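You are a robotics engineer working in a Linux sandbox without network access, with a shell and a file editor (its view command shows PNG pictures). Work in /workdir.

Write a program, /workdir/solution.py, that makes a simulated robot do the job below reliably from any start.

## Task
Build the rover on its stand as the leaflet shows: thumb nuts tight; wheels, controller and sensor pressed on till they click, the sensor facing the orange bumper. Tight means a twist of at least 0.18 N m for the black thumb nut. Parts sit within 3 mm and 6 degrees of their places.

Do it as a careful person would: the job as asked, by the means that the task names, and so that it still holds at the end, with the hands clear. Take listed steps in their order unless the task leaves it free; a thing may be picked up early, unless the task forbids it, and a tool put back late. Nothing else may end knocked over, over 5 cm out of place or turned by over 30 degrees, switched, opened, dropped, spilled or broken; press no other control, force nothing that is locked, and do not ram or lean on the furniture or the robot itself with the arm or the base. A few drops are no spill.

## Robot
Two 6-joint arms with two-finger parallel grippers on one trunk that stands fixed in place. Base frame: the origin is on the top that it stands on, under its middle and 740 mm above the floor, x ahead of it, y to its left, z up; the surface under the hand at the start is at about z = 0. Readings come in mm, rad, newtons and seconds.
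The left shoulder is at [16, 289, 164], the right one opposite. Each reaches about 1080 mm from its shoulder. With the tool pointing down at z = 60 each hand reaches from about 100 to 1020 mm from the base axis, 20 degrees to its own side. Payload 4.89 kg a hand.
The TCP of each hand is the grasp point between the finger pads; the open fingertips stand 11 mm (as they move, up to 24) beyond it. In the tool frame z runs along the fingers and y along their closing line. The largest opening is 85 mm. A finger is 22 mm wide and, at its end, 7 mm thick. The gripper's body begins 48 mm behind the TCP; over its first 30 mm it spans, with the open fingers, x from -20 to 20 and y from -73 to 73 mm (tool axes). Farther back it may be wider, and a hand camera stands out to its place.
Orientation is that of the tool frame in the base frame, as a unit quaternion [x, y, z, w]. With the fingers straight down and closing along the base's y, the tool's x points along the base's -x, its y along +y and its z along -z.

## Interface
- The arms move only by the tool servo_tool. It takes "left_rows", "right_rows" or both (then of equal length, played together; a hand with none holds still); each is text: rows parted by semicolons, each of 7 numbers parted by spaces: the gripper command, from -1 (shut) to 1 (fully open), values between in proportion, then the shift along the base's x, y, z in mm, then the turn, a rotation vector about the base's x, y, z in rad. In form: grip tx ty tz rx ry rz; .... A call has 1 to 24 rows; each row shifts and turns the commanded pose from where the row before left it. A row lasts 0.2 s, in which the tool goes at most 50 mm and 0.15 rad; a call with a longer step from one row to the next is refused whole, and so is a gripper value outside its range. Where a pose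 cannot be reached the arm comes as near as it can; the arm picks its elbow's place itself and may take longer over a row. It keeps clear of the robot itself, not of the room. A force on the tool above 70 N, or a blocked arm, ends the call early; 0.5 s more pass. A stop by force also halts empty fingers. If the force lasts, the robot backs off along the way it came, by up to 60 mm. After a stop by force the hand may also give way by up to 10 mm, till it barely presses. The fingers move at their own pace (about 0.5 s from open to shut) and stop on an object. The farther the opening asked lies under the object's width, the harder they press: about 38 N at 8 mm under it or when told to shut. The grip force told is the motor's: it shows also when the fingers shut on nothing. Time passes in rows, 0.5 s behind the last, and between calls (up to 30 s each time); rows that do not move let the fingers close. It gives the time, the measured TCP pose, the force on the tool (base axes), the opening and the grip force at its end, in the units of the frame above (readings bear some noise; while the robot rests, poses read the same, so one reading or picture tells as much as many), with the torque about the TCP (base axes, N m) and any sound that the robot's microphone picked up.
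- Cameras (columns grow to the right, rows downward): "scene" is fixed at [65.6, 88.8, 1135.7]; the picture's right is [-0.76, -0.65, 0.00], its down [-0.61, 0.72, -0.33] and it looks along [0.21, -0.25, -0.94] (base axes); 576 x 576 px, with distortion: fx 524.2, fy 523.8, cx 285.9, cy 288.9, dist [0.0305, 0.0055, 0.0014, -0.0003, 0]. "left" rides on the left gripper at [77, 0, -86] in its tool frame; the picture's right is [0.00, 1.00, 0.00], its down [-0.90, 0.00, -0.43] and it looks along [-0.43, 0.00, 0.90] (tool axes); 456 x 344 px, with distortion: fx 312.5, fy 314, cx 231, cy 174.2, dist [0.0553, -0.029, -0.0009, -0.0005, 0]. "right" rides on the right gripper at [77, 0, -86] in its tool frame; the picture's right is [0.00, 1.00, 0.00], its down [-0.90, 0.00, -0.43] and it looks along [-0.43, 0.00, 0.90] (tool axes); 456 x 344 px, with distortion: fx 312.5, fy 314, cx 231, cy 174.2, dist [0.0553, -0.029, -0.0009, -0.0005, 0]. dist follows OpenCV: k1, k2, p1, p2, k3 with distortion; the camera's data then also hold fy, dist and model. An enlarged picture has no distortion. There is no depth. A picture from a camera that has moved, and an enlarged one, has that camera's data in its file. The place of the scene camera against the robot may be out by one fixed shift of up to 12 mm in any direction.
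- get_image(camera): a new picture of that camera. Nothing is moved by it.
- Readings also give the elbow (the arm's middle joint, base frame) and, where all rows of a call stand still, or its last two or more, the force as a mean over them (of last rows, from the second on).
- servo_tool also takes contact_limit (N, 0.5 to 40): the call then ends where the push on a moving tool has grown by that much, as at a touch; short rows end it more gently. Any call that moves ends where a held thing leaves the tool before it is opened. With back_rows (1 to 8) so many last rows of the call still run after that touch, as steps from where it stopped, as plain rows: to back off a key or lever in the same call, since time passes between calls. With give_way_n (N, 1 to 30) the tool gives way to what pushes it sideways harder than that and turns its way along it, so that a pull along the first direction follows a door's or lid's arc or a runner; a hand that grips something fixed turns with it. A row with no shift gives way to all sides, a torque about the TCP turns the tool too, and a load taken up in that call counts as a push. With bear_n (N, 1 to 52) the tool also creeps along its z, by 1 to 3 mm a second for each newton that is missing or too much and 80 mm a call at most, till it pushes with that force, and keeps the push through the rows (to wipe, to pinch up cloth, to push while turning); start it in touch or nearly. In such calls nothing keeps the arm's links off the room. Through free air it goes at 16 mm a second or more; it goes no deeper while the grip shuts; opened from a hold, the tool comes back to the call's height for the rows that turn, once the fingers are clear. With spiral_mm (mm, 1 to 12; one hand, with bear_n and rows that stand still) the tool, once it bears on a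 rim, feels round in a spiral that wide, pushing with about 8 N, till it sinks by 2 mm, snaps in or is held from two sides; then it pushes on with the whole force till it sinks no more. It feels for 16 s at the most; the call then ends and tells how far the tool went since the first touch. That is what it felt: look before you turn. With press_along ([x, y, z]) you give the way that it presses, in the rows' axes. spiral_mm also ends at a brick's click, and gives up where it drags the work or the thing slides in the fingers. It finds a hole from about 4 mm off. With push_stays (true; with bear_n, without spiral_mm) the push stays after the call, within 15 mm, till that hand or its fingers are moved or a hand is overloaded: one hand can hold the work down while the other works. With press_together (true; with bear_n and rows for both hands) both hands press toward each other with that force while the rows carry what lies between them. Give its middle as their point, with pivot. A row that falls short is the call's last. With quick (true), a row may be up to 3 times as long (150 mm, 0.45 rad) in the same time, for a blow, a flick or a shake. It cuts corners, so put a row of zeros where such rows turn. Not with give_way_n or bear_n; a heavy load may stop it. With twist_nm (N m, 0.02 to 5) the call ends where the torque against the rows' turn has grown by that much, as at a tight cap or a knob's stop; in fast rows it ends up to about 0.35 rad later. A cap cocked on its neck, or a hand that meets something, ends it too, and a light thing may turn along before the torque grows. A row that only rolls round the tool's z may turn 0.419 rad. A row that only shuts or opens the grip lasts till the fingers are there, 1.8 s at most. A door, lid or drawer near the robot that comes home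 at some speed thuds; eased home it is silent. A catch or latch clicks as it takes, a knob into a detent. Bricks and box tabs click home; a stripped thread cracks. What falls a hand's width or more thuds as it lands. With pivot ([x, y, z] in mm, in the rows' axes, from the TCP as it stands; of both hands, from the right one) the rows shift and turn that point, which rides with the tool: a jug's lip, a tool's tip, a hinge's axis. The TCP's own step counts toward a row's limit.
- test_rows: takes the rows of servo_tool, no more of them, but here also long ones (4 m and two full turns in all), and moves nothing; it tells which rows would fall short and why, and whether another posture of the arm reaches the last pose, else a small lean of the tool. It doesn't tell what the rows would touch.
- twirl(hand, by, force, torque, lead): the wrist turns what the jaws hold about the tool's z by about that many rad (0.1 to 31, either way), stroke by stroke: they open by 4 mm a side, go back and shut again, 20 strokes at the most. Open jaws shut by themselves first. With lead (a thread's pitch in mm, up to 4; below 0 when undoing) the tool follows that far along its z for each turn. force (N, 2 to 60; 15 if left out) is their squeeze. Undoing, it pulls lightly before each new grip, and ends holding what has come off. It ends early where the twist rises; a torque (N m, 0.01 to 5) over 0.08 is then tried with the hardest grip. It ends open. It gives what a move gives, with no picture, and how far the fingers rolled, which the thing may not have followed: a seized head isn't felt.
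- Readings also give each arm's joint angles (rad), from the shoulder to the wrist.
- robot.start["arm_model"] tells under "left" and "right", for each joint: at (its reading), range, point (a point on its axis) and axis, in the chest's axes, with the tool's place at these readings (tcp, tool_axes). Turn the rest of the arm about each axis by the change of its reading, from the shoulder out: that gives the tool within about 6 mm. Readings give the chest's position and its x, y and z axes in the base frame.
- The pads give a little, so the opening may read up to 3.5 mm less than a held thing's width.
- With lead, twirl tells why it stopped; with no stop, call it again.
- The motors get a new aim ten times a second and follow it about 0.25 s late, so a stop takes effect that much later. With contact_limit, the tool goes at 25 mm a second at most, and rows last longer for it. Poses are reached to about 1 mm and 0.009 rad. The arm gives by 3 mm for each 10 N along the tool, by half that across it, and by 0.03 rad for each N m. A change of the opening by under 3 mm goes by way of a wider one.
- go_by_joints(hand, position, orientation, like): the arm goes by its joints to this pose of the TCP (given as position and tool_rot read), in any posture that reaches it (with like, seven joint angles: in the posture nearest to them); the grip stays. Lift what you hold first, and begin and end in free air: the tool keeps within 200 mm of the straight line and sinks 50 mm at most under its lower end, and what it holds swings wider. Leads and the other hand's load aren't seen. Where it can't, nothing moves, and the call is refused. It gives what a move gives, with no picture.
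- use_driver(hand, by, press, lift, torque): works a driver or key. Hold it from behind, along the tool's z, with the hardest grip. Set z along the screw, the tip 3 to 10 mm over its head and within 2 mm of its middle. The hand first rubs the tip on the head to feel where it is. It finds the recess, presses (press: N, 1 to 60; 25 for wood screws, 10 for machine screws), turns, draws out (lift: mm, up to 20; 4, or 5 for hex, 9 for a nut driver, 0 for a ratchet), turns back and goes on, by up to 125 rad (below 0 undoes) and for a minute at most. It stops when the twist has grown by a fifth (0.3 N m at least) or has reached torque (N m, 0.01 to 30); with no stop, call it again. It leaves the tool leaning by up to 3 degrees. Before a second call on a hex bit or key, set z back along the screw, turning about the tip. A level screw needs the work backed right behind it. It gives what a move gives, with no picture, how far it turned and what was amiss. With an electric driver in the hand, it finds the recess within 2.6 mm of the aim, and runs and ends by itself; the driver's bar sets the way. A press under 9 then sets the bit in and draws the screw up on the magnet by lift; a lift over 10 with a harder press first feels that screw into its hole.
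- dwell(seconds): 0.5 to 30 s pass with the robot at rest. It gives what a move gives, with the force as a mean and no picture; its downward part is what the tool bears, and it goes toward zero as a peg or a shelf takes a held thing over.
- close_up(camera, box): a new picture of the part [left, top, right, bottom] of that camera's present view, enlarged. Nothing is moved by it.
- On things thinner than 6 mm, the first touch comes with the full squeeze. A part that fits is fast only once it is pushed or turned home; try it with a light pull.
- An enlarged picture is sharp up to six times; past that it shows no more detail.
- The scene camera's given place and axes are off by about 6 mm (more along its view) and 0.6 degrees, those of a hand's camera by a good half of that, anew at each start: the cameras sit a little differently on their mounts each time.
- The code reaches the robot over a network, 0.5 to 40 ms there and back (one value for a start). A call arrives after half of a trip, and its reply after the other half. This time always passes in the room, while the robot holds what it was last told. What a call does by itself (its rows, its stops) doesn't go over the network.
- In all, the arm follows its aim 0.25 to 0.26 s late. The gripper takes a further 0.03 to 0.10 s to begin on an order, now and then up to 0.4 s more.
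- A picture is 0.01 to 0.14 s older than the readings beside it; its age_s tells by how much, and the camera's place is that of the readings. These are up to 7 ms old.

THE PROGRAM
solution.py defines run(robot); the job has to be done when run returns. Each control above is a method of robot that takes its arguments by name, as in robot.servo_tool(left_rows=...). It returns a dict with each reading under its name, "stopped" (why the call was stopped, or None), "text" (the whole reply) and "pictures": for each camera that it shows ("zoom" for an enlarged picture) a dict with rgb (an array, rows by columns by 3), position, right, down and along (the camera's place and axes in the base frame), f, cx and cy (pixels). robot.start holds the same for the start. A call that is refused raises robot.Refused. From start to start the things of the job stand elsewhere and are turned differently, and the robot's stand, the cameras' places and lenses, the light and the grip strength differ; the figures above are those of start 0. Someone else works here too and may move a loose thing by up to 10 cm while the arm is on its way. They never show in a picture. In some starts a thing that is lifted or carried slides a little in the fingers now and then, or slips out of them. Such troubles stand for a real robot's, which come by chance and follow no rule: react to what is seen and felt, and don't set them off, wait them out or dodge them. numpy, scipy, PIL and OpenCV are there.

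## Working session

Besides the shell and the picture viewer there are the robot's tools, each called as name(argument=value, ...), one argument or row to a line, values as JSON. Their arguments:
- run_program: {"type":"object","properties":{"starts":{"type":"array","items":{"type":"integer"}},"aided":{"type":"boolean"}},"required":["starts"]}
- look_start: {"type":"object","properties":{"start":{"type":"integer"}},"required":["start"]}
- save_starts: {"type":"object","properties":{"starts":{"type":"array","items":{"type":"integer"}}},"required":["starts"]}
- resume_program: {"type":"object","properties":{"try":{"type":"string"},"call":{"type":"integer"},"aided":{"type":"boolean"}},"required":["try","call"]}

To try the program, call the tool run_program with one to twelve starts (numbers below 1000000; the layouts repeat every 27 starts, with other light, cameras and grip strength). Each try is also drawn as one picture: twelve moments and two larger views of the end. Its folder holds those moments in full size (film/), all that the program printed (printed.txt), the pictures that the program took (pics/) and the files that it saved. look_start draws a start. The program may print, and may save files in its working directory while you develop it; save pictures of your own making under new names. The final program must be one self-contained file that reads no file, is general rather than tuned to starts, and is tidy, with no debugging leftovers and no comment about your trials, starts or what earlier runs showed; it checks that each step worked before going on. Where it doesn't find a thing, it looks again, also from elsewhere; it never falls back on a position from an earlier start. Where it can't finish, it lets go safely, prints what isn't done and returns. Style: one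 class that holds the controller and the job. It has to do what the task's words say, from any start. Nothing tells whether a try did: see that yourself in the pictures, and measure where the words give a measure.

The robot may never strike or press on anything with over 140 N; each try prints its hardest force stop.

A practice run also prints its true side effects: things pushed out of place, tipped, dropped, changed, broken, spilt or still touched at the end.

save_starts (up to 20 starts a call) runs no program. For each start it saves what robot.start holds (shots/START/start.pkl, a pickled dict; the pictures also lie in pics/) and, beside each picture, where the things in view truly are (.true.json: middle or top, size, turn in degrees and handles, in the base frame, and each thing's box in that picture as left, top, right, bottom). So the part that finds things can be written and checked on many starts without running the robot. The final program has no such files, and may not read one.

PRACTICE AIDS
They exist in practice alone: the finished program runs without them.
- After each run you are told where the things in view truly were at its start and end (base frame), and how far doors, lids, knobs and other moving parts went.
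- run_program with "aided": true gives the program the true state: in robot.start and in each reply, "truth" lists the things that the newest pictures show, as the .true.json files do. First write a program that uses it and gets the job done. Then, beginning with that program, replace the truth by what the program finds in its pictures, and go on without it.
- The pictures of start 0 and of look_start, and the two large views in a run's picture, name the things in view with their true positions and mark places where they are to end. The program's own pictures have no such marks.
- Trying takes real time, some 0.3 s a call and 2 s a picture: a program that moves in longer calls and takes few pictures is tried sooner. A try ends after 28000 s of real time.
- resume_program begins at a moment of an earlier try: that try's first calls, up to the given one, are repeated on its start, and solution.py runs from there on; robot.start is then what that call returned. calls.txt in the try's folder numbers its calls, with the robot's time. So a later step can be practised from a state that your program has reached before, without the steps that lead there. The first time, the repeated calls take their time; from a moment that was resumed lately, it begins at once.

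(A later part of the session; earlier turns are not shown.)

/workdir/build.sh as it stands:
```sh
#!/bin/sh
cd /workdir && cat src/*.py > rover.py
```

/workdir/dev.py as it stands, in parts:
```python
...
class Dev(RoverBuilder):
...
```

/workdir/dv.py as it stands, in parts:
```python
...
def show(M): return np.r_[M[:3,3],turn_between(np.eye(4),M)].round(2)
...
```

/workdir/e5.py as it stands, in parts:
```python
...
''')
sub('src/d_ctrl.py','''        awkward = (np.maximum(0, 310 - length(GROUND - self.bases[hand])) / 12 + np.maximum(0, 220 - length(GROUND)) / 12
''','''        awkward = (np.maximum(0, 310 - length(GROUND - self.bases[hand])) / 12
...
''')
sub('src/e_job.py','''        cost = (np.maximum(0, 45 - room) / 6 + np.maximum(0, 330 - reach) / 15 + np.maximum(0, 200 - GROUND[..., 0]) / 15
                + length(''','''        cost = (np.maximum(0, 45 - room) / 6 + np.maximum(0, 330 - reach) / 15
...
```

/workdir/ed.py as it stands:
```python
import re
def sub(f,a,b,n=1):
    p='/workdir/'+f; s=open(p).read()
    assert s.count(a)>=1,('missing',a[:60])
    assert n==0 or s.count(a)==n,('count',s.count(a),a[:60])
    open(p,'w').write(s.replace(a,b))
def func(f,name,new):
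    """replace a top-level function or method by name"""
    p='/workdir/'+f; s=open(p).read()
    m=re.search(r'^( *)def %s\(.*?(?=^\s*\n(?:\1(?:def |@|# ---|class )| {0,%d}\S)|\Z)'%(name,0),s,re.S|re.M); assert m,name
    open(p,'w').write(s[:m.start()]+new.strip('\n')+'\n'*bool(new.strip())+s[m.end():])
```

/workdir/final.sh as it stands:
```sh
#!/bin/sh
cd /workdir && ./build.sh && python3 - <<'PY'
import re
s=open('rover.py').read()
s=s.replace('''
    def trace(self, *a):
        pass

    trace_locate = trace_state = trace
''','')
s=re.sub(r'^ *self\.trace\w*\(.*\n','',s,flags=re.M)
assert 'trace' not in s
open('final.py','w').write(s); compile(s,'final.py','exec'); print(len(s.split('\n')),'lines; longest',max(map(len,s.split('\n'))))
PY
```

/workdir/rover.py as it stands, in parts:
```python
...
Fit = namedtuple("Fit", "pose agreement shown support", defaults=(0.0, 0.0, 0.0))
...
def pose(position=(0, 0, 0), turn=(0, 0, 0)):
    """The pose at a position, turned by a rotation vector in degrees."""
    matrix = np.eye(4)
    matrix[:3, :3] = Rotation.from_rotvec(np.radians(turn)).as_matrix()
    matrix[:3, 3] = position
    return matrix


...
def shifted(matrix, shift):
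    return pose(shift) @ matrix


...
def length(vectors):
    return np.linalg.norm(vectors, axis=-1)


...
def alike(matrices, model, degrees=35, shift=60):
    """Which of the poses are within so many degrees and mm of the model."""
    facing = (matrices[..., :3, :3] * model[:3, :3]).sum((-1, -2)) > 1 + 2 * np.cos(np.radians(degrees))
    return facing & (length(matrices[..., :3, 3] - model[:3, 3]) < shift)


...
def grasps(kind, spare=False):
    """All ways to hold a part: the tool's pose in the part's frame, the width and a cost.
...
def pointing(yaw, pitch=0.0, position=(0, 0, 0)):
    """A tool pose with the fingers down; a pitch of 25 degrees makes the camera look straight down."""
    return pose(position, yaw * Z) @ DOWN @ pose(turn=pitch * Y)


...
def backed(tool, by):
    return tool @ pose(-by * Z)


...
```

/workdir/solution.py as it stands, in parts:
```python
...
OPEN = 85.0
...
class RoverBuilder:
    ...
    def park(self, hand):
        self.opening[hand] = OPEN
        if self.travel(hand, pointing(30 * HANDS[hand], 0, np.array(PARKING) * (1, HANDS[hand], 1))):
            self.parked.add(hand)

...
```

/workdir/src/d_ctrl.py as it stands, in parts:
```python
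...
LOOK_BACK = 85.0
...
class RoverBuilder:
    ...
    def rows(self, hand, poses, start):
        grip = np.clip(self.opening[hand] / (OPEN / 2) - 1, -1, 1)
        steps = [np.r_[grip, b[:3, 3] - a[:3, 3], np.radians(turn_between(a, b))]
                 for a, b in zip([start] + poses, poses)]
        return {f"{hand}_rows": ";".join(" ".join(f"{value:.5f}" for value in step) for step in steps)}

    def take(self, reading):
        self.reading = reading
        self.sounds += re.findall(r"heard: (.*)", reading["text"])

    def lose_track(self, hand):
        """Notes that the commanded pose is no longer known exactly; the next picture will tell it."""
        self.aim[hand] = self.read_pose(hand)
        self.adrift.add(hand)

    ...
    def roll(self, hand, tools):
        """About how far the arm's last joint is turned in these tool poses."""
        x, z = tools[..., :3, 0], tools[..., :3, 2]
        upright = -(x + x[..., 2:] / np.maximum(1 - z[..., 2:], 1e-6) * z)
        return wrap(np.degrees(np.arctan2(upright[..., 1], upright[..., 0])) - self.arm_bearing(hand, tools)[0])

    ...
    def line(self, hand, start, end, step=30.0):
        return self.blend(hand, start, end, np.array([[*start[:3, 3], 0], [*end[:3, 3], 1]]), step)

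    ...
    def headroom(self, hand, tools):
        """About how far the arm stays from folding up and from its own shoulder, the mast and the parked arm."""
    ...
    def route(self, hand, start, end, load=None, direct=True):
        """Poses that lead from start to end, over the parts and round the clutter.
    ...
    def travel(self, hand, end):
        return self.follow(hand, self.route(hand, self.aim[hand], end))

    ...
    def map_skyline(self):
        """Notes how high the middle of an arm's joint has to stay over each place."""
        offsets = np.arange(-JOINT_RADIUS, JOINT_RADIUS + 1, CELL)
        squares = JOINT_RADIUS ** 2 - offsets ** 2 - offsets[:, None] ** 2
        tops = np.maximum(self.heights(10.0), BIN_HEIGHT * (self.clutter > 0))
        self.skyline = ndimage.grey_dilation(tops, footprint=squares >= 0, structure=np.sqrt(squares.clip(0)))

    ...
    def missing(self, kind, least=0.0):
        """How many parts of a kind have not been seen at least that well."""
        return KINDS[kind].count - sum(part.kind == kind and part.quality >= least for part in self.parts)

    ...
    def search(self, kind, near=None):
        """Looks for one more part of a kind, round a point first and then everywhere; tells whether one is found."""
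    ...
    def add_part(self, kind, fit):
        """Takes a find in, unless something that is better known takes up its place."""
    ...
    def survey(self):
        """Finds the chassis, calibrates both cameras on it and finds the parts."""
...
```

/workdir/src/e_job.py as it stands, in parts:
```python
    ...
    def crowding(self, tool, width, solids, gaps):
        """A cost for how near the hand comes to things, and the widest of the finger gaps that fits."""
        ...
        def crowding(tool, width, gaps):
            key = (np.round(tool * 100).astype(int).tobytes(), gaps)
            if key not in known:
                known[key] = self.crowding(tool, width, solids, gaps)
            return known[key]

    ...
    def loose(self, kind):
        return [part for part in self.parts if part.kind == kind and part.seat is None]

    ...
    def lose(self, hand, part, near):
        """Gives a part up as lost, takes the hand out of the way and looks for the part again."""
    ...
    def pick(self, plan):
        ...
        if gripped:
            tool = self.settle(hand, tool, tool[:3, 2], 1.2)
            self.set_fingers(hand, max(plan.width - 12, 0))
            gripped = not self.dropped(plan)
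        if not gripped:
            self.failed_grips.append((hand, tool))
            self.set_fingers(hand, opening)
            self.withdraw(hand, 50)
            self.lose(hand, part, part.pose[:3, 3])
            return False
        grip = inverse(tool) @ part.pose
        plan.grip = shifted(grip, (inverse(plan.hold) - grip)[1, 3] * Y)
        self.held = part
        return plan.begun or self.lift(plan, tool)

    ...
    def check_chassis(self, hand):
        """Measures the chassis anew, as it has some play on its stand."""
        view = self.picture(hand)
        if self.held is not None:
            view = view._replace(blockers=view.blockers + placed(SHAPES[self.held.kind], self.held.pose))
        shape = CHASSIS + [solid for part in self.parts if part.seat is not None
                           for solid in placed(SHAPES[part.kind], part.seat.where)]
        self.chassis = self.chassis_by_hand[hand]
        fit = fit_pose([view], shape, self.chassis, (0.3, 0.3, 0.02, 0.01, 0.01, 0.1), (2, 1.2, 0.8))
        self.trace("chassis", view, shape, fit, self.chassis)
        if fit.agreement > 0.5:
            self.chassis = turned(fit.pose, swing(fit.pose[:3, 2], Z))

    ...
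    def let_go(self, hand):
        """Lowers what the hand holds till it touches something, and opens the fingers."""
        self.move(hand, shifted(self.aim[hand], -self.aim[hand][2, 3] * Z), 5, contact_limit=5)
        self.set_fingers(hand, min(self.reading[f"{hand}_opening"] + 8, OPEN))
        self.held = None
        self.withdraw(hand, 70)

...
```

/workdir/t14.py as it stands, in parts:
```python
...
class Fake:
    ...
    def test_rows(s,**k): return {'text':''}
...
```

```bash
cd /workdir && PYTHONPATH=. python3 - <<'E'
from ed import *
sub('src/e_job.py','''                if self.held is not None:
                    self.let_go(hand)
                self.park(hand)''','''                if self.held is not None and self.opening[hand] < OPEN:
                    self.let_go(hand)
                self.park(hand)''')
E
./final.sh; sed -i 's/            if k==13: b.retest()\n//' drv.py; grep -v retest drv.py > solution.py; cat solution.py; cat st.sh lg.sh
```

```text
1956 lines; longest 120
import sys
sys.path.insert(0,'/workdir')
from dev import *
def run(robot):
    b=Dev2(robot); b.DROP=0.10
    try:
        ok=b.survey(); b.save('survey')
        for k,seat in enumerate(b.seats):
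            if not b.fill(seat): b.save('fail'); return
            if k in(8,9,13,17): b.save('seat%d'%k)
    except Exception:
        import traceback; traceback.print_exc(file=sys.stdout); b.save('fail')
    finally:
        for h in HANDS: b.park(h)
        print('cpu',time.process_time()); print('\n'*3000)
#!/bin/sh
# st.sh batch : one line for each start
for d in runs/$1_start*; do f=$d/printed.txt; n=$(grep -c '\] DONE' $f); echo "$(basename $d) done=$n t=$(grep '^\[' $f | tail -1 | cut -d']' -f1 | tr -d '[') search=$(grep -c SEARCH $f) forced=$(grep -c FORCED $f) left=$(grep -c 'left the tool' $f) hard=$(grep -c 'passed its limit\|blocked' $f) short=$(grep -c SHORT $f) $(grep 'FAILED\|Error' $f | grep -v 'r=super' | cut -c1-80 | tr '\n' ' ')"; done
#!/bin/sh
# lg.sh run [from-regex]
grep -v '^$' runs/$1/printed.txt | grep -v 'chassis o\|sight o\|rivals\|spokes\|found \|   test:\|  weigh' | cut -c1-${W:-140} | awk -v pat="${2:-.}" '$0~pat{p=1} p'
```

run_program(
  starts=[81,84,109,112,115,117,118,120],
)

```text
start 81: the program ran to its end; ended at 1731 s after 1233 calls; force stops 0; side effects: none; picture: runs/025_start81/film.png
truly, at the start (base frame, mm): yellow gear motor middle [240.0, 36.0, 11.0], turned 24.0 degrees; yellow gear motor middle [128.0, 111.0, 11.0], turned -149.0 degrees; yellow gear motor middle [218.0, -186.0, 11.0], turned -9.0 degrees; yellow gear motor middle [328.0, -260.0, 11.0], turned -166.0 degrees; blue battery pack middle [439.0, 60.0, 10.0], turned -171.0 degrees; wooden deck middle [397.0, -385.0, 26.0], turned -77.0 degrees; white spacer middle [402.0, 179.0, 12.0], turned -129.0 degrees; white spacer middle [224.0, 206.0, 12.0], turned 14.0 degrees; white spacer middle [479.0, 172.0, 12.0], turned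 -176.0 degrees; white spacer middle [344.0, 394.0, 12.0], turned 92.0 degrees; rover wheel middle [119.0, 230.0, 34.0], turned 3.0 degrees; rover wheel middle [116.0, 290.0, 34.0], turned -177.0 degrees; rover wheel middle [179.0, -374.0, 34.0], turned -166.0 degrees; black thumb nut middle [170.0, -64.0, 9.0], turned 168.0 degrees; black thumb nut middle [243.0, -446.0, 9.0], turned 146.0 degrees; black thumb nut middle [430.0, -194.0, 9.0], turned -100.0 degrees
truly, at the end (base frame, mm): blue battery pack middle [300.0, -51.0, 54.0], turned 90.0 degrees; wooden deck middle [301.0, -50.0, 93.0], turned -90.0 degrees; white spacer middle [390.0, -84.0, 55.0], turned -8.0 degrees; rover wheel middle [235.0, -123.0, 54.0], turned 180.0 degrees; rover wheel middle [367.0, -123.0, 54.0], turned 1.0 degrees; rover wheel middle [235.0, 23.0, 54.0], turned 178.0 degrees; rover wheel middle [367.0, 23.0, 54.0], turned 0.0 degrees; black thumb nut middle [389.0, -16.0, 80.0], turned -134.0 degrees; black thumb nut middle [389.0, -84.0, 80.0], turned 157.0 degrees; black thumb nut middle [211.0, -84.0, 80.0], turned -155.0 degrees; black thumb nut middle [211.0, -16.0, 80.0], turned 136.0 degrees; green controller middle [337.0, -50.0, 80.0], turned 90.0 degrees; distance sensor middle [268.0, -50.0, 125.0], turned -90.0 degrees; small stock bin middle [350.0, -580.0, 35.0], turned -90.0 degrees; small stock bin middle [350.0, 480.0, 35.0], turned -90.0 degrees

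start 84: the program ran to its end; ended at 1715 s after 1213 calls; force stops 0; side effects: none; picture: runs/025_start84/film.png
truly, at the start (base frame, mm): yellow gear motor middle [159.0, 37.0, 11.0], turned -36.0 degrees; yellow gear motor middle [271.0, 44.0, 11.0], turned -151.0 degrees; yellow gear motor middle [128.0, -126.0, 11.0], turned 31.0 degrees; yellow gear motor middle [357.0, -147.0, 11.0], turned -156.0 degrees; blue battery pack middle [403.0, 290.0, 10.0], turned -30.0 degrees; wooden deck middle [422.0, -356.0, 26.0], turned 15.0 degrees; white spacer middle [260.0, 391.0, 12.0], turned 70.0 degrees; white spacer middle [182.0, 232.0, 12.0], turned 94.0 degrees; white spacer middle [378.0, 95.0, 12.0], turned -137.0 degrees; white spacer middle [415.0, 151.0, 12.0], turned 60.0 degrees; rover wheel middle [315.0, 145.0, 34.0], turned -4.0 degrees; rover wheel middle [319.0, 205.0, 34.0], turned 176.0 degrees; rover wheel middle [277.0, -325.0, 34.0], turned -22.0 degrees; rover wheel middle [254.0, -381.0, 34.0], turned 158.0 degrees; black thumb nut middle [108.0, -222.0, 9.0], turned 24.0 degrees; black thumb nut middle [483.0, -179.0, 9.0], turned -103.0 degrees
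truly, at the end (base frame, mm): wooden deck middle [299.0, -50.0, 93.0], turned -90.0 degrees; rover wheel middle [234.0, 23.0, 54.0], turned 0.0 degrees; rover wheel middle [235.0, -123.0, 54.0], turned 0.0 degrees; rover wheel middle [366.0, -123.0, 54.0], turned -1.0 degrees; rover wheel middle [366.0, 23.0, 54.0], turned 0.0 degrees; black thumb nut middle [389.0, -16.0, 80.0], turned 166.0 degrees; black thumb nut middle [211.0, -16.0, 80.0], turned -152.0 degrees; black thumb nut middle [211.0, -84.0, 80.0], turned -6.0 degrees; black thumb nut middle [389.0, -84.0, 80.0], turned -58.0 degrees; green controller middle [335.0, -50.0, 80.0], turned 90.0 degrees; distance sensor middle [267.0, -50.0, 125.0], turned -89.0 degrees; small stock bin middle [350.0, -580.0, 35.0], turned -90.0 degrees; small stock bin middle [350.0, 480.0, 35.0], turned -90.0 degrees

start 109: the program ran to its end; ended at 2343 s after 1791 calls; force stops 0; side effects: none; picture: runs/025_start109/film.png
truly, at the start (base frame, mm): yellow gear motor middle [173.0, 81.0, 11.0], turned -3.0 degrees; yellow gear motor middle [211.0, 140.0, 11.0], turned 164.0 degrees; yellow gear motor middle [262.0, -163.0, 11.0], turned 9.0 degrees; yellow gear motor middle [245.0, -278.0, 11.0], turned -147.0 degrees; blue battery pack middle [330.0, 139.0, 10.0], turned 89.0 degrees; wooden deck middle [508.0, -318.0, 26.0], turned -123.0 degrees; white spacer middle [394.0, 168.0, 12.0], turned -91.0 degrees; white spacer middle [179.0, -248.0, 12.0], turned -116.0 degrees; white spacer middle [97.0, 227.0, 12.0], turned -120.0 degrees; white spacer middle [312.0, 305.0, 12.0], turned -150.0 degrees; rover wheel middle [210.0, 227.0, 34.0], turned 8.0 degrees; rover wheel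 middle [202.0, 286.0, 34.0], turned -172.0 degrees; rover wheel middle [299.0, -387.0, 34.0], turned -29.0 degrees; rover wheel middle [270.0, -440.0, 34.0], turned 151.0 degrees; black thumb nut middle [324.0, -213.0, 9.0], turned -93.0 degrees; black thumb nut middle [162.0, -19.0, 9.0], turned 10.0 degrees
truly, at the end (base frame, mm): wooden deck middle [300.0, -50.0, 93.0], turned -90.0 degrees; rover wheel middle [366.0, 23.0, 54.0], turned 173.0 degrees; rover wheel middle [366.0, -124.0, 54.0], turned -174.0 degrees; rover wheel middle [234.0, -124.0, 54.0], turned -1.0 degrees; rover wheel middle [235.0, 23.0, 54.0], turned -1.0 degrees; black thumb nut middle [211.0, -16.0, 80.0], turned -154.0 degrees; black thumb nut middle [389.0, -84.0, 80.0], turned -101.0 degrees; black thumb nut middle [211.0, -84.0, 80.0], turned 51.0 degrees; black thumb nut middle [389.0, -16.0, 80.0], turned -61.0 degrees; green controller middle [336.0, -50.0, 80.0], turned 90.0 degrees; distance sensor middle [267.0, -50.0, 125.0], turned -90.0 degrees; small stock bin middle [350.0, -580.0, 35.0], turned -90.0 degrees; small stock bin middle [350.0, 480.0, 35.0], turned -90.0 degrees

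start 112: the program ran to its end; ended at 1551 s after 1062 calls; force stops 0; side effects: none; picture: runs/025_start112/film.png
truly, at the start (base frame, mm): yellow gear motor middle [142.0, 26.0, 11.0], turned -17.0 degrees; yellow gear motor middle [161.0, -148.0, 11.0], turned 5.0 degrees; yellow gear motor middle [311.0, -203.0, 11.0], turned 144.0 degrees; blue battery pack middle [355.0, 362.0, 10.0], turned 89.0 degrees; wooden deck middle [499.0, -393.0, 26.0], turned -122.0 degrees; white spacer middle [464.0, 181.0, 12.0], turned 170.0 degrees; white spacer middle [441.0, -11.0, 12.0], turned 158.0 degrees; white spacer middle [417.0, 273.0, 12.0], turned 168.0 degrees; white spacer middle [409.0, 44.0, 12.0], turned 145.0 degrees; rover wheel middle [227.0, -303.0, 34.0], turned 1.0 degrees; rover wheel middle [229.0, -363.0, 34.0], turned -179.0 degrees; black thumb nut middle [446.0, -112.0, 9.0], turned -99.0 degrees; black thumb nut middle [319.0, 71.0, 9.0], turned -109.0 degrees; black thumb nut middle [135.0, -231.0, 9.0], turned 111.0 degrees; black thumb nut middle [333.0, -264.0, 9.0], turned -168.0 degrees; green controller middle [364.0, 137.0, 9.0], turned 109.0 degrees
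truly, at the end (base frame, mm): wooden deck middle [300.0, -50.0, 93.0], turned -90.0 degrees; rover wheel middle [365.0, -123.0, 54.0], turned -179.0 degrees; rover wheel middle [366.0, 23.0, 54.0], turned -178.0 degrees; rover wheel middle [234.0, -123.0, 54.0], turned 0.0 degrees; rover wheel middle [233.0, 23.0, 54.0], turned -1.0 degrees; black thumb nut middle [211.0, -16.0, 80.0], turned -126.0 degrees; black thumb nut middle [389.0, -84.0, 80.0], turned -150.0 degrees; black thumb nut middle [389.0, -16.0, 80.0], turned -14.0 degrees; black thumb nut middle [211.0, -84.0, 80.0], turned 158.0 degrees; green controller middle [336.0, -50.0, 80.0], turned 90.0 degrees; distance sensor middle [267.0, -50.0, 125.0], turned -90.0 degrees; small stock bin middle [350.0, -580.0, 35.0], turned -90.0 degrees; small stock bin middle [350.0, 480.0, 35.0], turned -90.0 degrees

start 115: the program ran to its end; ended at 1797 s after 1184 calls; force stops 0; side effects: none; picture: runs/025_start115/film.png
truly, at the start (base frame, mm): yellow gear motor middle [139.0, -38.0, 11.0], turned 34.0 degrees; yellow gear motor middle [139.0, 115.0, 11.0], turned -154.0 degrees; yellow gear motor middle [213.0, -143.0, 11.0], turned 17.0 degrees; yellow gear motor middle [252.0, -262.0, 11.0], turned 176.0 degrees; blue battery pack middle [309.0, 368.0, 10.0], turned -32.0 degrees; wooden deck middle [436.0, -386.0, 26.0], turned -71.0 degrees; white spacer middle [78.0, -20.0, 12.0], turned 88.0 degrees; white spacer middle [439.0, 203.0, 12.0], turned -19.0 degrees; white spacer middle [378.0, 257.0, 12.0], turned -143.0 degrees; white spacer middle [242.0, 182.0, 12.0], turned 27.0 degrees; rover wheel middle [193.0, 274.0, 34.0], turned 16.0 degrees; rover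 wheel middle [176.0, 331.0, 34.0], turned -164.0 degrees; rover wheel middle [140.0, -256.0, 34.0], turned -1.0 degrees; rover wheel middle [140.0, -316.0, 34.0], turned 179.0 degrees; black thumb nut middle [417.0, -258.0, 9.0], turned -64.0 degrees; black thumb nut middle [377.0, -151.0, 9.0], turned 152.0 degrees
truly, at the end (base frame, mm): wooden deck middle [300.0, -49.0, 93.0], turned -90.0 degrees; rover wheel middle [234.0, 23.0, 54.0], turned 1.0 degrees; rover wheel middle [366.0, -123.0, 54.0], turned 0.0 degrees; rover wheel middle [234.0, -124.0, 54.0], turned -1.0 degrees; black thumb nut middle [211.0, -85.0, 80.0], turned -100.0 degrees; black thumb nut middle [388.0, -15.0, 80.0], turned 2.0 degrees; black thumb nut middle [389.0, -83.0, 80.0], turned 25.0 degrees; black thumb nut middle [210.0, -17.0, 80.0], turned 1.0 degrees; green controller middle [440.0, 43.0, 9.0], turned 66.0 degrees; distance sensor middle [280.0, 90.0, 14.0], turned -87.0 degrees; small stock bin middle [350.0, -580.0, 35.0], turned -90.0 degrees; small stock bin middle [350.0, 480.0, 35.0], turned -90.0 degrees

start 117: the program ran to its end; ended at 1486 s after 982 calls; force stops 0; side effects: none; picture: runs/025_start117/film.png
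truly, at the start (base frame, mm): yellow gear motor middle [218.0, 191.0, 11.0], turned -13.0 degrees; yellow gear motor middle [217.0, 287.0, 11.0], turned 174.0 degrees; yellow gear motor middle [249.0, -76.0, 11.0], turned 3.0 degrees; yellow gear motor middle [365.0, -160.0, 11.0], turned -150.0 degrees; blue battery pack middle [361.0, 407.0, 10.0], turned -86.0 degrees; wooden deck middle [449.0, -346.0, 26.0], turned -89.0 degrees; white spacer middle [366.0, 153.0, 12.0], turned -90.0 degrees; white spacer middle [445.0, 110.0, 12.0], turned 33.0 degrees; white spacer middle [317.0, 213.0, 12.0], turned 71.0 degrees; white spacer middle [194.0, 397.0, 12.0], turned 47.0 degrees; rover wheel middle [127.0, 207.0, 34.0], turned 25.0 degrees; rover wheel middle [197.0, -250.0, 34.0], turned 15.0 degrees; rover wheel middle [213.0, -308.0, 34.0], turned -165.0 degrees; black thumb nut middle [185.0, -34.0, 9.0], turned -90.0 degrees; black thumb nut middle [142.0, 2.0, 9.0], turned -97.0 degrees; black thumb nut middle [452.0, -237.0, 9.0], turned 24.0 degrees
truly, at the end (base frame, mm): wooden deck middle [300.0, 50.0, 93.0], turned -90.0 degrees; rover wheel middle [366.0, -23.0, 54.0], turned 180.0 degrees; rover wheel middle [366.0, 124.0, 54.0], turned 179.0 degrees; rover wheel middle [235.0, -23.0, 54.0], turned -1.0 degrees; rover wheel middle [234.0, 123.0, 54.0], turned -1.0 degrees; black thumb nut middle [211.0, 16.0, 80.0], turned -158.0 degrees; black thumb nut middle [211.0, 84.0, 80.0], turned 92.0 degrees; black thumb nut middle [389.0, 16.0, 80.0], turned 105.0 degrees; black thumb nut middle [389.0, 84.0, 80.0], turned 80.0 degrees; green controller middle [336.0, 50.0, 80.0], turned 90.0 degrees; distance sensor middle [268.0, 50.0, 125.0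], turned -90.0 degrees; small stock bin middle [350.0, 580.0, 35.0], turned -90.0 degrees; small stock bin middle [350.0, -480.0, 35.0], turned -90.0 degrees

start 118: the program ran to its end; ended at 1668 s after 1172 calls; force stops 0; side effects: none; picture: runs/025_start118/film.png
truly, at the start (base frame, mm): yellow gear motor middle [274.0, 88.0, 11.0], turned -7.0 degrees; yellow gear motor middle [154.0, 129.0, 11.0], turned 152.0 degrees; yellow gear motor middle [318.0, -206.0, 11.0], turned -22.0 degrees; yellow gear motor middle [182.0, -164.0, 11.0], turned -176.0 degrees; blue battery pack middle [143.0, 311.0, 10.0], turned -139.0 degrees; wooden deck middle [423.0, -379.0, 26.0], turned 90.0 degrees; white spacer middle [171.0, 32.0, 12.0], turned 93.0 degrees; white spacer middle [459.0, 223.0, 12.0], turned -46.0 degrees; white spacer middle [238.0, 284.0, 12.0], turned 113.0 degrees; white spacer middle [435.0, 257.0, 12.0], turned 93.0 degrees; rover wheel middle [333.0, 189.0, 34.0], turned 13.0 degrees; rover wheel middle [319.0, 247.0, 34.0], turned -167.0 degrees; rover wheel middle [232.0, -388.0, 34.0], turned 32.0 degrees; rover wheel middle [264.0, -439.0, 34.0], turned -148.0 degrees; black thumb nut middle [231.0, -215.0, 9.0], turned 35.0 degrees; black thumb nut middle [406.0, -67.0, 9.0], turned -56.0 degrees
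truly, at the end (base frame, mm): wooden deck middle [300.0, -50.0, 93.0], turned -90.0 degrees; rover wheel middle [235.0, 24.0, 54.0], turned 0.0 degrees; rover wheel middle [234.0, -123.0, 54.0], turned 0.0 degrees; rover wheel middle [366.0, 23.0, 54.0], turned 179.0 degrees; rover wheel middle [365.0, -123.0, 54.0], turned 179.0 degrees; black thumb nut middle [211.0, -16.0, 80.0], turned -5.0 degrees; black thumb nut middle [389.0, -84.0, 80.0], turned -25.0 degrees; black thumb nut middle [389.0, -16.0, 80.0], turned 102.0 degrees; black thumb nut middle [211.0, -84.0, 80.0], turned 169.0 degrees; green controller middle [336.0, -50.0, 80.0], turned 90.0 degrees; distance sensor middle [268.0, -49.0, 125.0], turned -90.0 degrees; small stock bin middle [350.0, -580.0, 35.0], turned -90.0 degrees; small stock bin middle [350.0, 480.0, 35.0], turned -90.0 degrees

start 120: the program ran to its end; ended at 1709 s after 1256 calls; force stops 0; side effects: none; picture: runs/025_start120/film.png
truly, at the start (base frame, mm): yellow gear motor middle [291.0, 168.0, 11.0], turned -21.0 degrees; yellow gear motor middle [200.0, 197.0, 11.0], turned 177.0 degrees; yellow gear motor middle [238.0, -40.0, 11.0], turned 5.0 degrees; yellow gear motor middle [113.0, -25.0, 11.0], turned 180.0 degrees; blue battery pack middle [127.0, 197.0, 10.0], turned -169.0 degrees; wooden deck middle [507.0, -292.0, 26.0], turned -81.0 degrees; white spacer middle [148.0, 90.0, 12.0], turned 62.0 degrees; white spacer middle [197.0, 140.0, 12.0], turned 109.0 degrees; white spacer middle [495.0, 292.0, 12.0], turned 136.0 degrees; white spacer middle [397.0, 206.0, 12.0], turned 108.0 degrees; rover wheel middle [228.0, 323.0, 34.0], turned 7.0 degrees; rover wheel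 middle [221.0, 382.0, 34.0], turned -173.0 degrees; rover wheel middle [311.0, -212.0, 34.0], turned -1.0 degrees; rover wheel middle [311.0, -272.0, 34.0], turned 179.0 degrees; black thumb nut middle [423.0, -77.0, 9.0], turned -112.0 degrees; black thumb nut middle [445.0, 227.0, 9.0], turned 158.0 degrees
truly, at the end (base frame, mm): wooden deck middle [300.0, 50.0, 93.0], turned -90.0 degrees; white spacer middle [211.0, 16.0, 55.0], turned 99.0 degrees; white spacer middle [211.0, 84.0, 55.0], turned 149.0 degrees; rover wheel middle [367.0, -23.0, 54.0], turned -179.0 degrees; rover wheel middle [366.0, 123.0, 54.0], turned -2.0 degrees; rover wheel middle [234.0, -24.0, 54.0], turned -67.0 degrees; rover wheel middle [234.0, 124.0, 54.0], turned 0.0 degrees; black thumb nut middle [211.0, 16.0, 80.0], turned 173.0 degrees; black thumb nut middle [389.0, 84.0, 80.0], turned 170.0 degrees; black thumb nut middle [211.0, 84.0, 80.0], turned -52.0 degrees; black thumb nut middle [389.0, 16.0, 80.0], turned -138.0 degrees; green controller middle [336.0, 50.0, 80.0], turned -90.0 degrees; distance sensor middle [267.0, 50.0, 125.0], turned -90.0 degrees; small stock bin middle [350.0, 580.0, 35.0], turned -90.0 degrees; small stock bin middle [350.0, -480.0, 35.0], turned -90.0 degrees
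```

```bash
cd /workdir; ./st.sh 025; grep -v '^$' runs/025_start115/printed.txt | grep -v 'chassis o' | awk '/DONE rear left wheel|DONE front right wheel/{p=1} p' | cut -c1-170 | head -120
```

```text
025_start109 done=20 t=2338 search=15 forced=8 left=3 hard=0 short=0 
025_start112 done=20 t=1544 search=5 forced=3 left=2 hard=0 short=0 
025_start115 done=17 t=1789 search=4 forced=1 left=0 hard=0 short=1 [1789] FAILED rear right wheel 
025_start117 done=20 t=1481 search=4 forced=4 left=0 hard=0 short=0 
025_start118 done=20 t=1662 search=6 forced=2 left=2 hard=3 short=0 
025_start120 done=20 t=1704 search=6 forced=2 left=2 hard=1 short=0 
025_start81 done=20 t=1725 search=4 forced=1 left=1 hard=0 short=0 
025_start84 done=20 t=1707 search=6 forced=2 left=1 hard=0 short=0 
[1354] DONE front right wheel
[1354] PLAN wheel left cost 7.2 from [175. 334.  34.] lean 33 33 roll -65 130 tcp [17.8  4.8  1.5] w 56 70 64
[1365]   sight o77 a0.70 s1.00 [-0.49 -0.62  0.01] [-0.08 -0.02 -0.2 ]
[1388]   grip o78 a0.96 s1.00 [ 0.28 -0.    0.09] [ 0.    0.03 -0.07]
[1397]    in gap 2.9 [ 70.7 -78.9  29.6] F [1.4, -2.2, 1.6] T [0.0, -0.02, -0.14] o 55.4 28.8
   #904 stop: stopped in row 1 (left hand): it sank and bears again, or is held from two sides; the commanded pose is now th
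[1410]    spiral gap 1.0 [ 68.4 -77.   31.2] F [0.7, -2.0, -0.1] T [-0.04, -0.02, -0.03] o 55.4 28.5
[1411]    push gap 0.8 [ 68.4 -76.8  31.2] F [1.1, -2.9, 0.1] T [-0.03, -0.03, -0.05] o 55.4 28.6
[1411]    push gap 0.6 [ 68.3 -76.6  31.2] F [2.1, -6.2, 0.8] T [-0.03, -0.07, -0.16] o 55.4 29.0
[1412]    push gap 0.6 [ 68.3 -76.6  31.2] F [2.0, -6.9, -0.8] T [-0.05, -0.06, -0.14] o 55.4 29.1
[1413]    push gap 0.3 [ 68.  -76.3  31.2] F [3.3, -11.1, -0.9] T [-0.1, -0.03, -0.3] o 55.4 28.9
[1414]    push gap 0.0 [ 68.3 -76.   31.3] F [0.9, -13.2, -0.2] T [-0.1, -0.11, -0.3] o 55.4 28.8
[1417]   grip o80 a0.95 s1.00 [-0.02  0.02  0.04] [-0.    0.54  0.04]
[1425]    in gap 2.6 [ 72.  -78.8  30. ] F [0.9, -2.1, 0.6] T [0.03, -0.02, -0.06] o 55.4 28.7
[1443]    spiral gap 0.0 [ 69.4 -76.2  34.1] F [0.4, -6.9, -0.2] T [-0.07, -0.19, -0.13] o 55.4 29.1
[1443]    push gap 0.0 [ 69.6 -76.2  34. ] F [0.2, -5.5, 0.1] T [-0.02, -0.17, -0.17] o 55.4 28.3
[1444]    push gap -0.2 [ 69.6 -76.   33.9] F [0.6, -11.5, 0.5] T [-0.12, -0.18, -0.22] o 55.4 29.0
[1445]    push gap -0.4 [ 69.6 -75.8  33.9] F [0.9, -14.3, -0.3] T [-0.1, -0.13, -0.31] o 55.4 28.8
[1448]   grip o82 a0.92 s1.00 [0.03 0.01 0.03] [-0.    1.02  0.06]
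[1460]    in gap 3.3 [ 71.1 -79.7  29.2] F [-0.3, -1.5, 0.1] T [0.01, -0.01, -0.04] o 55.4 29.3
   #944 stop: stopped in row 1 (left hand): it sank and bears again, or is held from two sides; the commanded pose is now th
   #944 ['heard: snap']
[1468]    spiral gap 0.9 [ 70.4 -77.3  31. ] F [-0.4, -2.0, 0.1] T [0.0, 0.01, -0.03] o 55.4 28.7
[1472]   seat o84 a0.90 s0.94 [-0.25 -0.8  -0.15] [ 3.11 -0.   -1.34]
[1472] DONE rear left wheel
   test: right hand would fall short: row 20, 21, 22, 23, 24 (row 20: the arm would meet the robot's body; short by 15.0 mm and 0.0 rad; no clear posture reaches the last
   test: right hand would fall short: row 20, 21, 22, 23 (row 20: the arm would meet the robot's body; short by 7.0 mm and 0.0 rad; another posture of the arm reaches the
   test: right hand would fall short: row 18, 19, 20, 21, 22, 23, 24 (row 18: the arm would meet the robot's body; short by 53.0 mm and 0.0 rad; no clear posture reaches 
   test: right hand would fall short: row 19, 20, 21, 22, 23, 24 (row 19: the arm would meet the robot's body; short by 15.0 mm and 0.0 rad; no clear posture reaches the 
   test: right hand would fall short: row 17, 18, 19, 20, 21, 22, 23, 24 (row 17: the arm would meet the robot's body; short by 9.0 mm and 0.017 rad; no clear posture rea
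   test: right hand would fall short: row 20, 21, 22, 23, 24 (row 20: the arm would meet the robot's body; short by 54.0 mm and 0.0 rad; no clear posture reaches the last
   test: right hand would fall short: row 18, 19, 20, 21, 22, 23, 24 (row 18: the arm would meet the robot's body; short by 33.0 mm and 0.0 rad; no clear posture reaches 
   test: right hand would fall short: row 19, 20, 21, 22, 23, 24 (row 19: the arm would meet the robot's body; short by 9.0 mm and 0.017 rad; no clear posture reaches the
   test: right hand would fall short: row 18, 19, 20, 21, 22, 23, 24 (row 18: the arm would meet the robot's body; short by 24.0 mm and 0.035 rad; no clear posture reache
   test: right hand would fall short: row 18, 19, 20, 21, 22, 23, 24 (row 18: the arm would meet the robot's body; short by 47.0 mm and 0.0 rad; no clear posture reaches 
   test: right hand would fall short: row 20, 21, 22, 23, 24 (row 20: the arm would meet the robot's body; short by 33.0 mm and 0.0 rad; no clear posture reaches the last
   test: right hand would fall short: row 18, 19, 20, 21, 22, 23, 24 (row 18: the arm would meet the robot's body; short by 77.0 mm and 0.0 rad; no clear posture reaches 
   test: right hand would fall short: row 20, 21, 22, 23, 24 (row 20: the arm would meet the robot's body; short by 46.0 mm and 0.0 rad; no clear posture reaches the last
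   test: right hand would fall short: row 17, 18, 19, 20, 21, 22, 23, 24 (row 17: the arm would meet the robot's body; short by 3.0 mm and 0.0 rad; no clear posture reach
   test: right hand would fall short: row 20, 21, 22, 23, 24 (row 20: the arm would meet the robot's body; short by 79.0 mm and 0.0 rad; no clear posture reaches the last
   test: right hand would fall short: row 19, 20, 21, 22, 23, 24 (row 19: the arm would meet the robot's body; short by 24.0 mm and 0.035 rad; no clear posture reaches th
[1482] PLAN wheel right cost 4.8 from [ 140. -317.   34.] lean 33 33 roll 64 2 tcp [ 6.2 -1.7 -7.2] w 56 70 64
[1494]   sight o85 a0.70 s1.00 [ 0.06 -0.37 -0.01] [ 0.07 -0.   -0.11]
   #972 SHORT: right hand out of reach, approached as far as the arm can: row 10 (row 10: the arm would meet the robot's body; short by 3.0 mm and 0.0 rad)
A wheel is not where it should be; looking for it.
[1502] SEARCH wheel [ 140.43 -317.11   33.82]
[1507]   weigh wheel [  69. -519.   28.] 0 0.31
[1528]   weigh wheel [  47. -252.   28.] 0 0.25
[1544]   weigh wheel [ 42. 253.  28.] 0 0.25
[1548]   weigh wheel [189. -59.  81.] 53 0.25
   test: left hand would fall short: row 22, 23, 24 (row 22: the arm would meet the other arm; short by 23.0 mm and 0.017 rad; no clear posture reaches the last pose from
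   test: left hand would fall short: row 22, 23, 24 (row 22: the arm would meet the other arm; short by 30.0 mm and 0.035 rad; no clear posture reaches the last pose from
   test: right hand would fall short: row 23 (row 23: the arm would meet the robot's body; short by 17.0 mm and 0.017 rad; no clear posture reaches the last pose from her
   test: right hand would fall short: row 24 (row 24: the arm would meet the robot's body; short by 18.0 mm and 0.052 rad; no clear posture reaches the last pose from her
   test: right hand would fall short: row 8, 9, 10, 11, 12, 13, 14, 15, 16, 17, 18, 19, 20, 21, 22, 23 (row 8: the arm would meet the robot's body; short by 4.0 mm and 0.
[1642] SEARCH wheel None
[1661]   weigh wheel [ 43. 253.  28.] 0 0.39
[1661]   weigh wheel [ 86. 551.  28.] 0 0.35
[1677]   weigh wheel [  45. -252.   28.] 0 0.25
[1686]   weigh wheel [199. -51.  81.] 53 0.25
   test: left hand would fall short: row 17, 18, 19, 20, 21, 22, 23, 24 (row 17: the arm would meet the robot's body; short by 1.0 mm and 0.052 rad; another posture of th
   test: left hand would fall short: row 22, 23, 24 (row 22: the arm would meet the robot's body; short by 1.0 mm and 0.14 rad; no clear posture reaches the last pose fro
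   test: right hand would fall short: row 23, 24 (row 23: the arm would meet the other arm; short by 68.0 mm and 0.07 rad; no clear posture reaches the last pose from her
[1789] FAILED rear right wheel
[1789] SAVED fail call 1182
cpu 157.224983477
```

```bash
cd /workdir && cat > tmp/e.py <<'E'
from ed import *
f='src/d_ctrl.py'
sub(f,'''            short = re.search(r"out of reach.*?row (\\d+)", self.reading["text"])
            if short and not self.reading["stopped"]:
                back = self.line(hand, now, ([start, start] + batch)[int(short[1]) - 1], 45)
                self.take(self.robot.servo_tool(**self.rows(hand, back[:24], now)))
            if short or self.reading["stopped"] or length((now - batch[-1])[:3, 3]) > 15:
                self.lose_track(hand)
                return False
''','''            short = re.search(r"out of reach.*?row (\\d+)", self.reading["text"])
            if self.reading["stopped"] or length((now - batch[-1])[:3, 3]) > (6 if short else 15):
                if short and not self.reading["stopped"]:
                    back = self.line(hand, now, ([start, start] + batch)[int(short[1]) - 1], 45)
                    self.take(self.robot.servo_tool(**self.rows(hand, back[:24], now)))
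                self.lose_track(hand)
                return False
''')
sub('src/e_job.py','''            self.lose(hand, part, part.pose[:3, 3])
            return False
        grip =''','''            self.lose(hand, part, part.pose[:3, 3])
            if self.missing(part.kind):
                self.add_part(part.kind, Fit(part.pose, 0.6, 1.0))
            return False
        grip =''')
E
PYTHONPATH=. python3 tmp/e.py && ./build.sh; grep SAVED runs/025_start115/printed.txt
cat > solution.py <<'E'
import sys
sys.path.insert(0,'/workdir')
from dev import *
def run(robot):
    b=Dev(robot,'/workdir/runs/025_start115/survey.pkl'); b.reading=robot.start
    b.park('left'); b.parked.discard('right'); b.travel('right',pointing(0,0,(380,-200,250))); b.map_skyline()
    w=min(b.loose('wheel'),key=lambda p:length(p.pose[:3,3]-(140,-317,34)))
    print(show(w.pose)); out=[]
    solids=b.solids(without=w); seen=[]
    for spare in(False,True):
      for h in grasps('wheel',spare):
        tool=w.pose@h.tool
        if -tool[2,2]<0.3: continue
        if seen and alike(np.array(seen),tool,5,9).any(): continue
        c,o=b.crowding(tool,h.width,solids,(14,6))
        if c==np.inf or b.headroom('right',tool)<-60 or abs(b.roll('right',tool))>170: continue
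        seen.append(tool)
        there=b.route('right',b.aim['right'],backed(tool,LOOK_BACK))+[tool]*6+[shifted(tool,10*Z)]
        picks=np.unique(np.linspace(0,len(there)-1,24).round().astype(int))
        t=robot.test_rows(**b.rows('right',[there[k] for k in picks],b.aim['right']))['text']
        l=[x for x in t.split('\n') if 'fall short' in x]
        out.append((tool,h.cost,c,spare,l[0] if l else ''))
    pickle.dump(out,open('reach.pkl','wb')); print(len(out),sum(not o[4] for o in out)); print('\n'*3000)
E
```

```text
[112] SAVED survey call 119
[533] SAVED seat8 call 537
[572] SAVED seat9 call 573
[1259] SAVED seat13 call 790
[1789] SAVED fail call 1182
```

resume_program(
  try="025_start115",
  call=119,
)

```text
start 115: the program ran to its end; ended at 157 s after 106 calls; force stops 0; side effects: none; picture: runs/026_start115/film.png
truly, at the start (base frame, mm): yellow gear motor middle [139.0, -38.0, 11.0], turned 34.0 degrees; yellow gear motor middle [139.0, 115.0, 11.0], turned -154.0 degrees; yellow gear motor middle [213.0, -143.0, 11.0], turned 17.0 degrees; yellow gear motor middle [252.0, -262.0, 11.0], turned 176.0 degrees; blue battery pack middle [309.0, 368.0, 10.0], turned -32.0 degrees; wooden deck middle [436.0, -386.0, 26.0], turned -71.0 degrees; white spacer middle [78.0, -20.0, 12.0], turned 88.0 degrees; white spacer middle [439.0, 203.0, 12.0], turned -19.0 degrees; white spacer middle [378.0, 257.0, 12.0], turned -143.0 degrees; white spacer middle [242.0, 182.0, 12.0], turned 27.0 degrees; rover wheel middle [193.0, 274.0, 34.0], turned 16.0 degrees; rover wheel middle [176.0, 331.0, 34.0], turned -164.0 degrees; rover wheel middle [140.0, -256.0, 34.0], turned -1.0 degrees; rover wheel middle [140.0, -316.0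, 34.0], turned 179.0 degrees; black thumb nut middle [417.0, -258.0, 9.0], turned -64.0 degrees; black thumb nut middle [377.0, -151.0, 9.0], turned 152.0 degrees
truly, at the end (base frame, mm): yellow gear motor middle [139.0, -38.0, 11.0], turned 34.0 degrees; yellow gear motor middle [139.0, 115.0, 11.0], turned -154.0 degrees; yellow gear motor middle [213.0, -143.0, 11.0], turned 17.0 degrees; yellow gear motor middle [252.0, -262.0, 11.0], turned 176.0 degrees; blue battery pack middle [309.0, 368.0, 10.0], turned -32.0 degrees; wooden deck middle [436.0, -386.0, 26.0], turned -71.0 degrees; white spacer middle [78.0, -20.0, 12.0], turned 88.0 degrees; white spacer middle [439.0, 203.0, 12.0], turned -19.0 degrees; white spacer middle [378.0, 257.0, 12.0], turned -143.0 degrees; white spacer middle [242.0, 182.0, 12.0], turned 27.0 degrees; rover wheel middle [193.0, 274.0, 34.0], turned 16.0 degrees; rover wheel middle [140.0, -256.0, 34.0], turned -1.0 degrees; rover wheel middle [140.0, -316.0, 34.0], turned 179.0 degrees; black thumb nut middle [417.0, -258.0, 9.0], turned -64.0 degrees; black thumb nut middle [253.0, -424.0, 9.0], turned -100.0 degrees; black thumb nut middle [377.0, -151.0, 9.0], turned 152.0 degrees
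```

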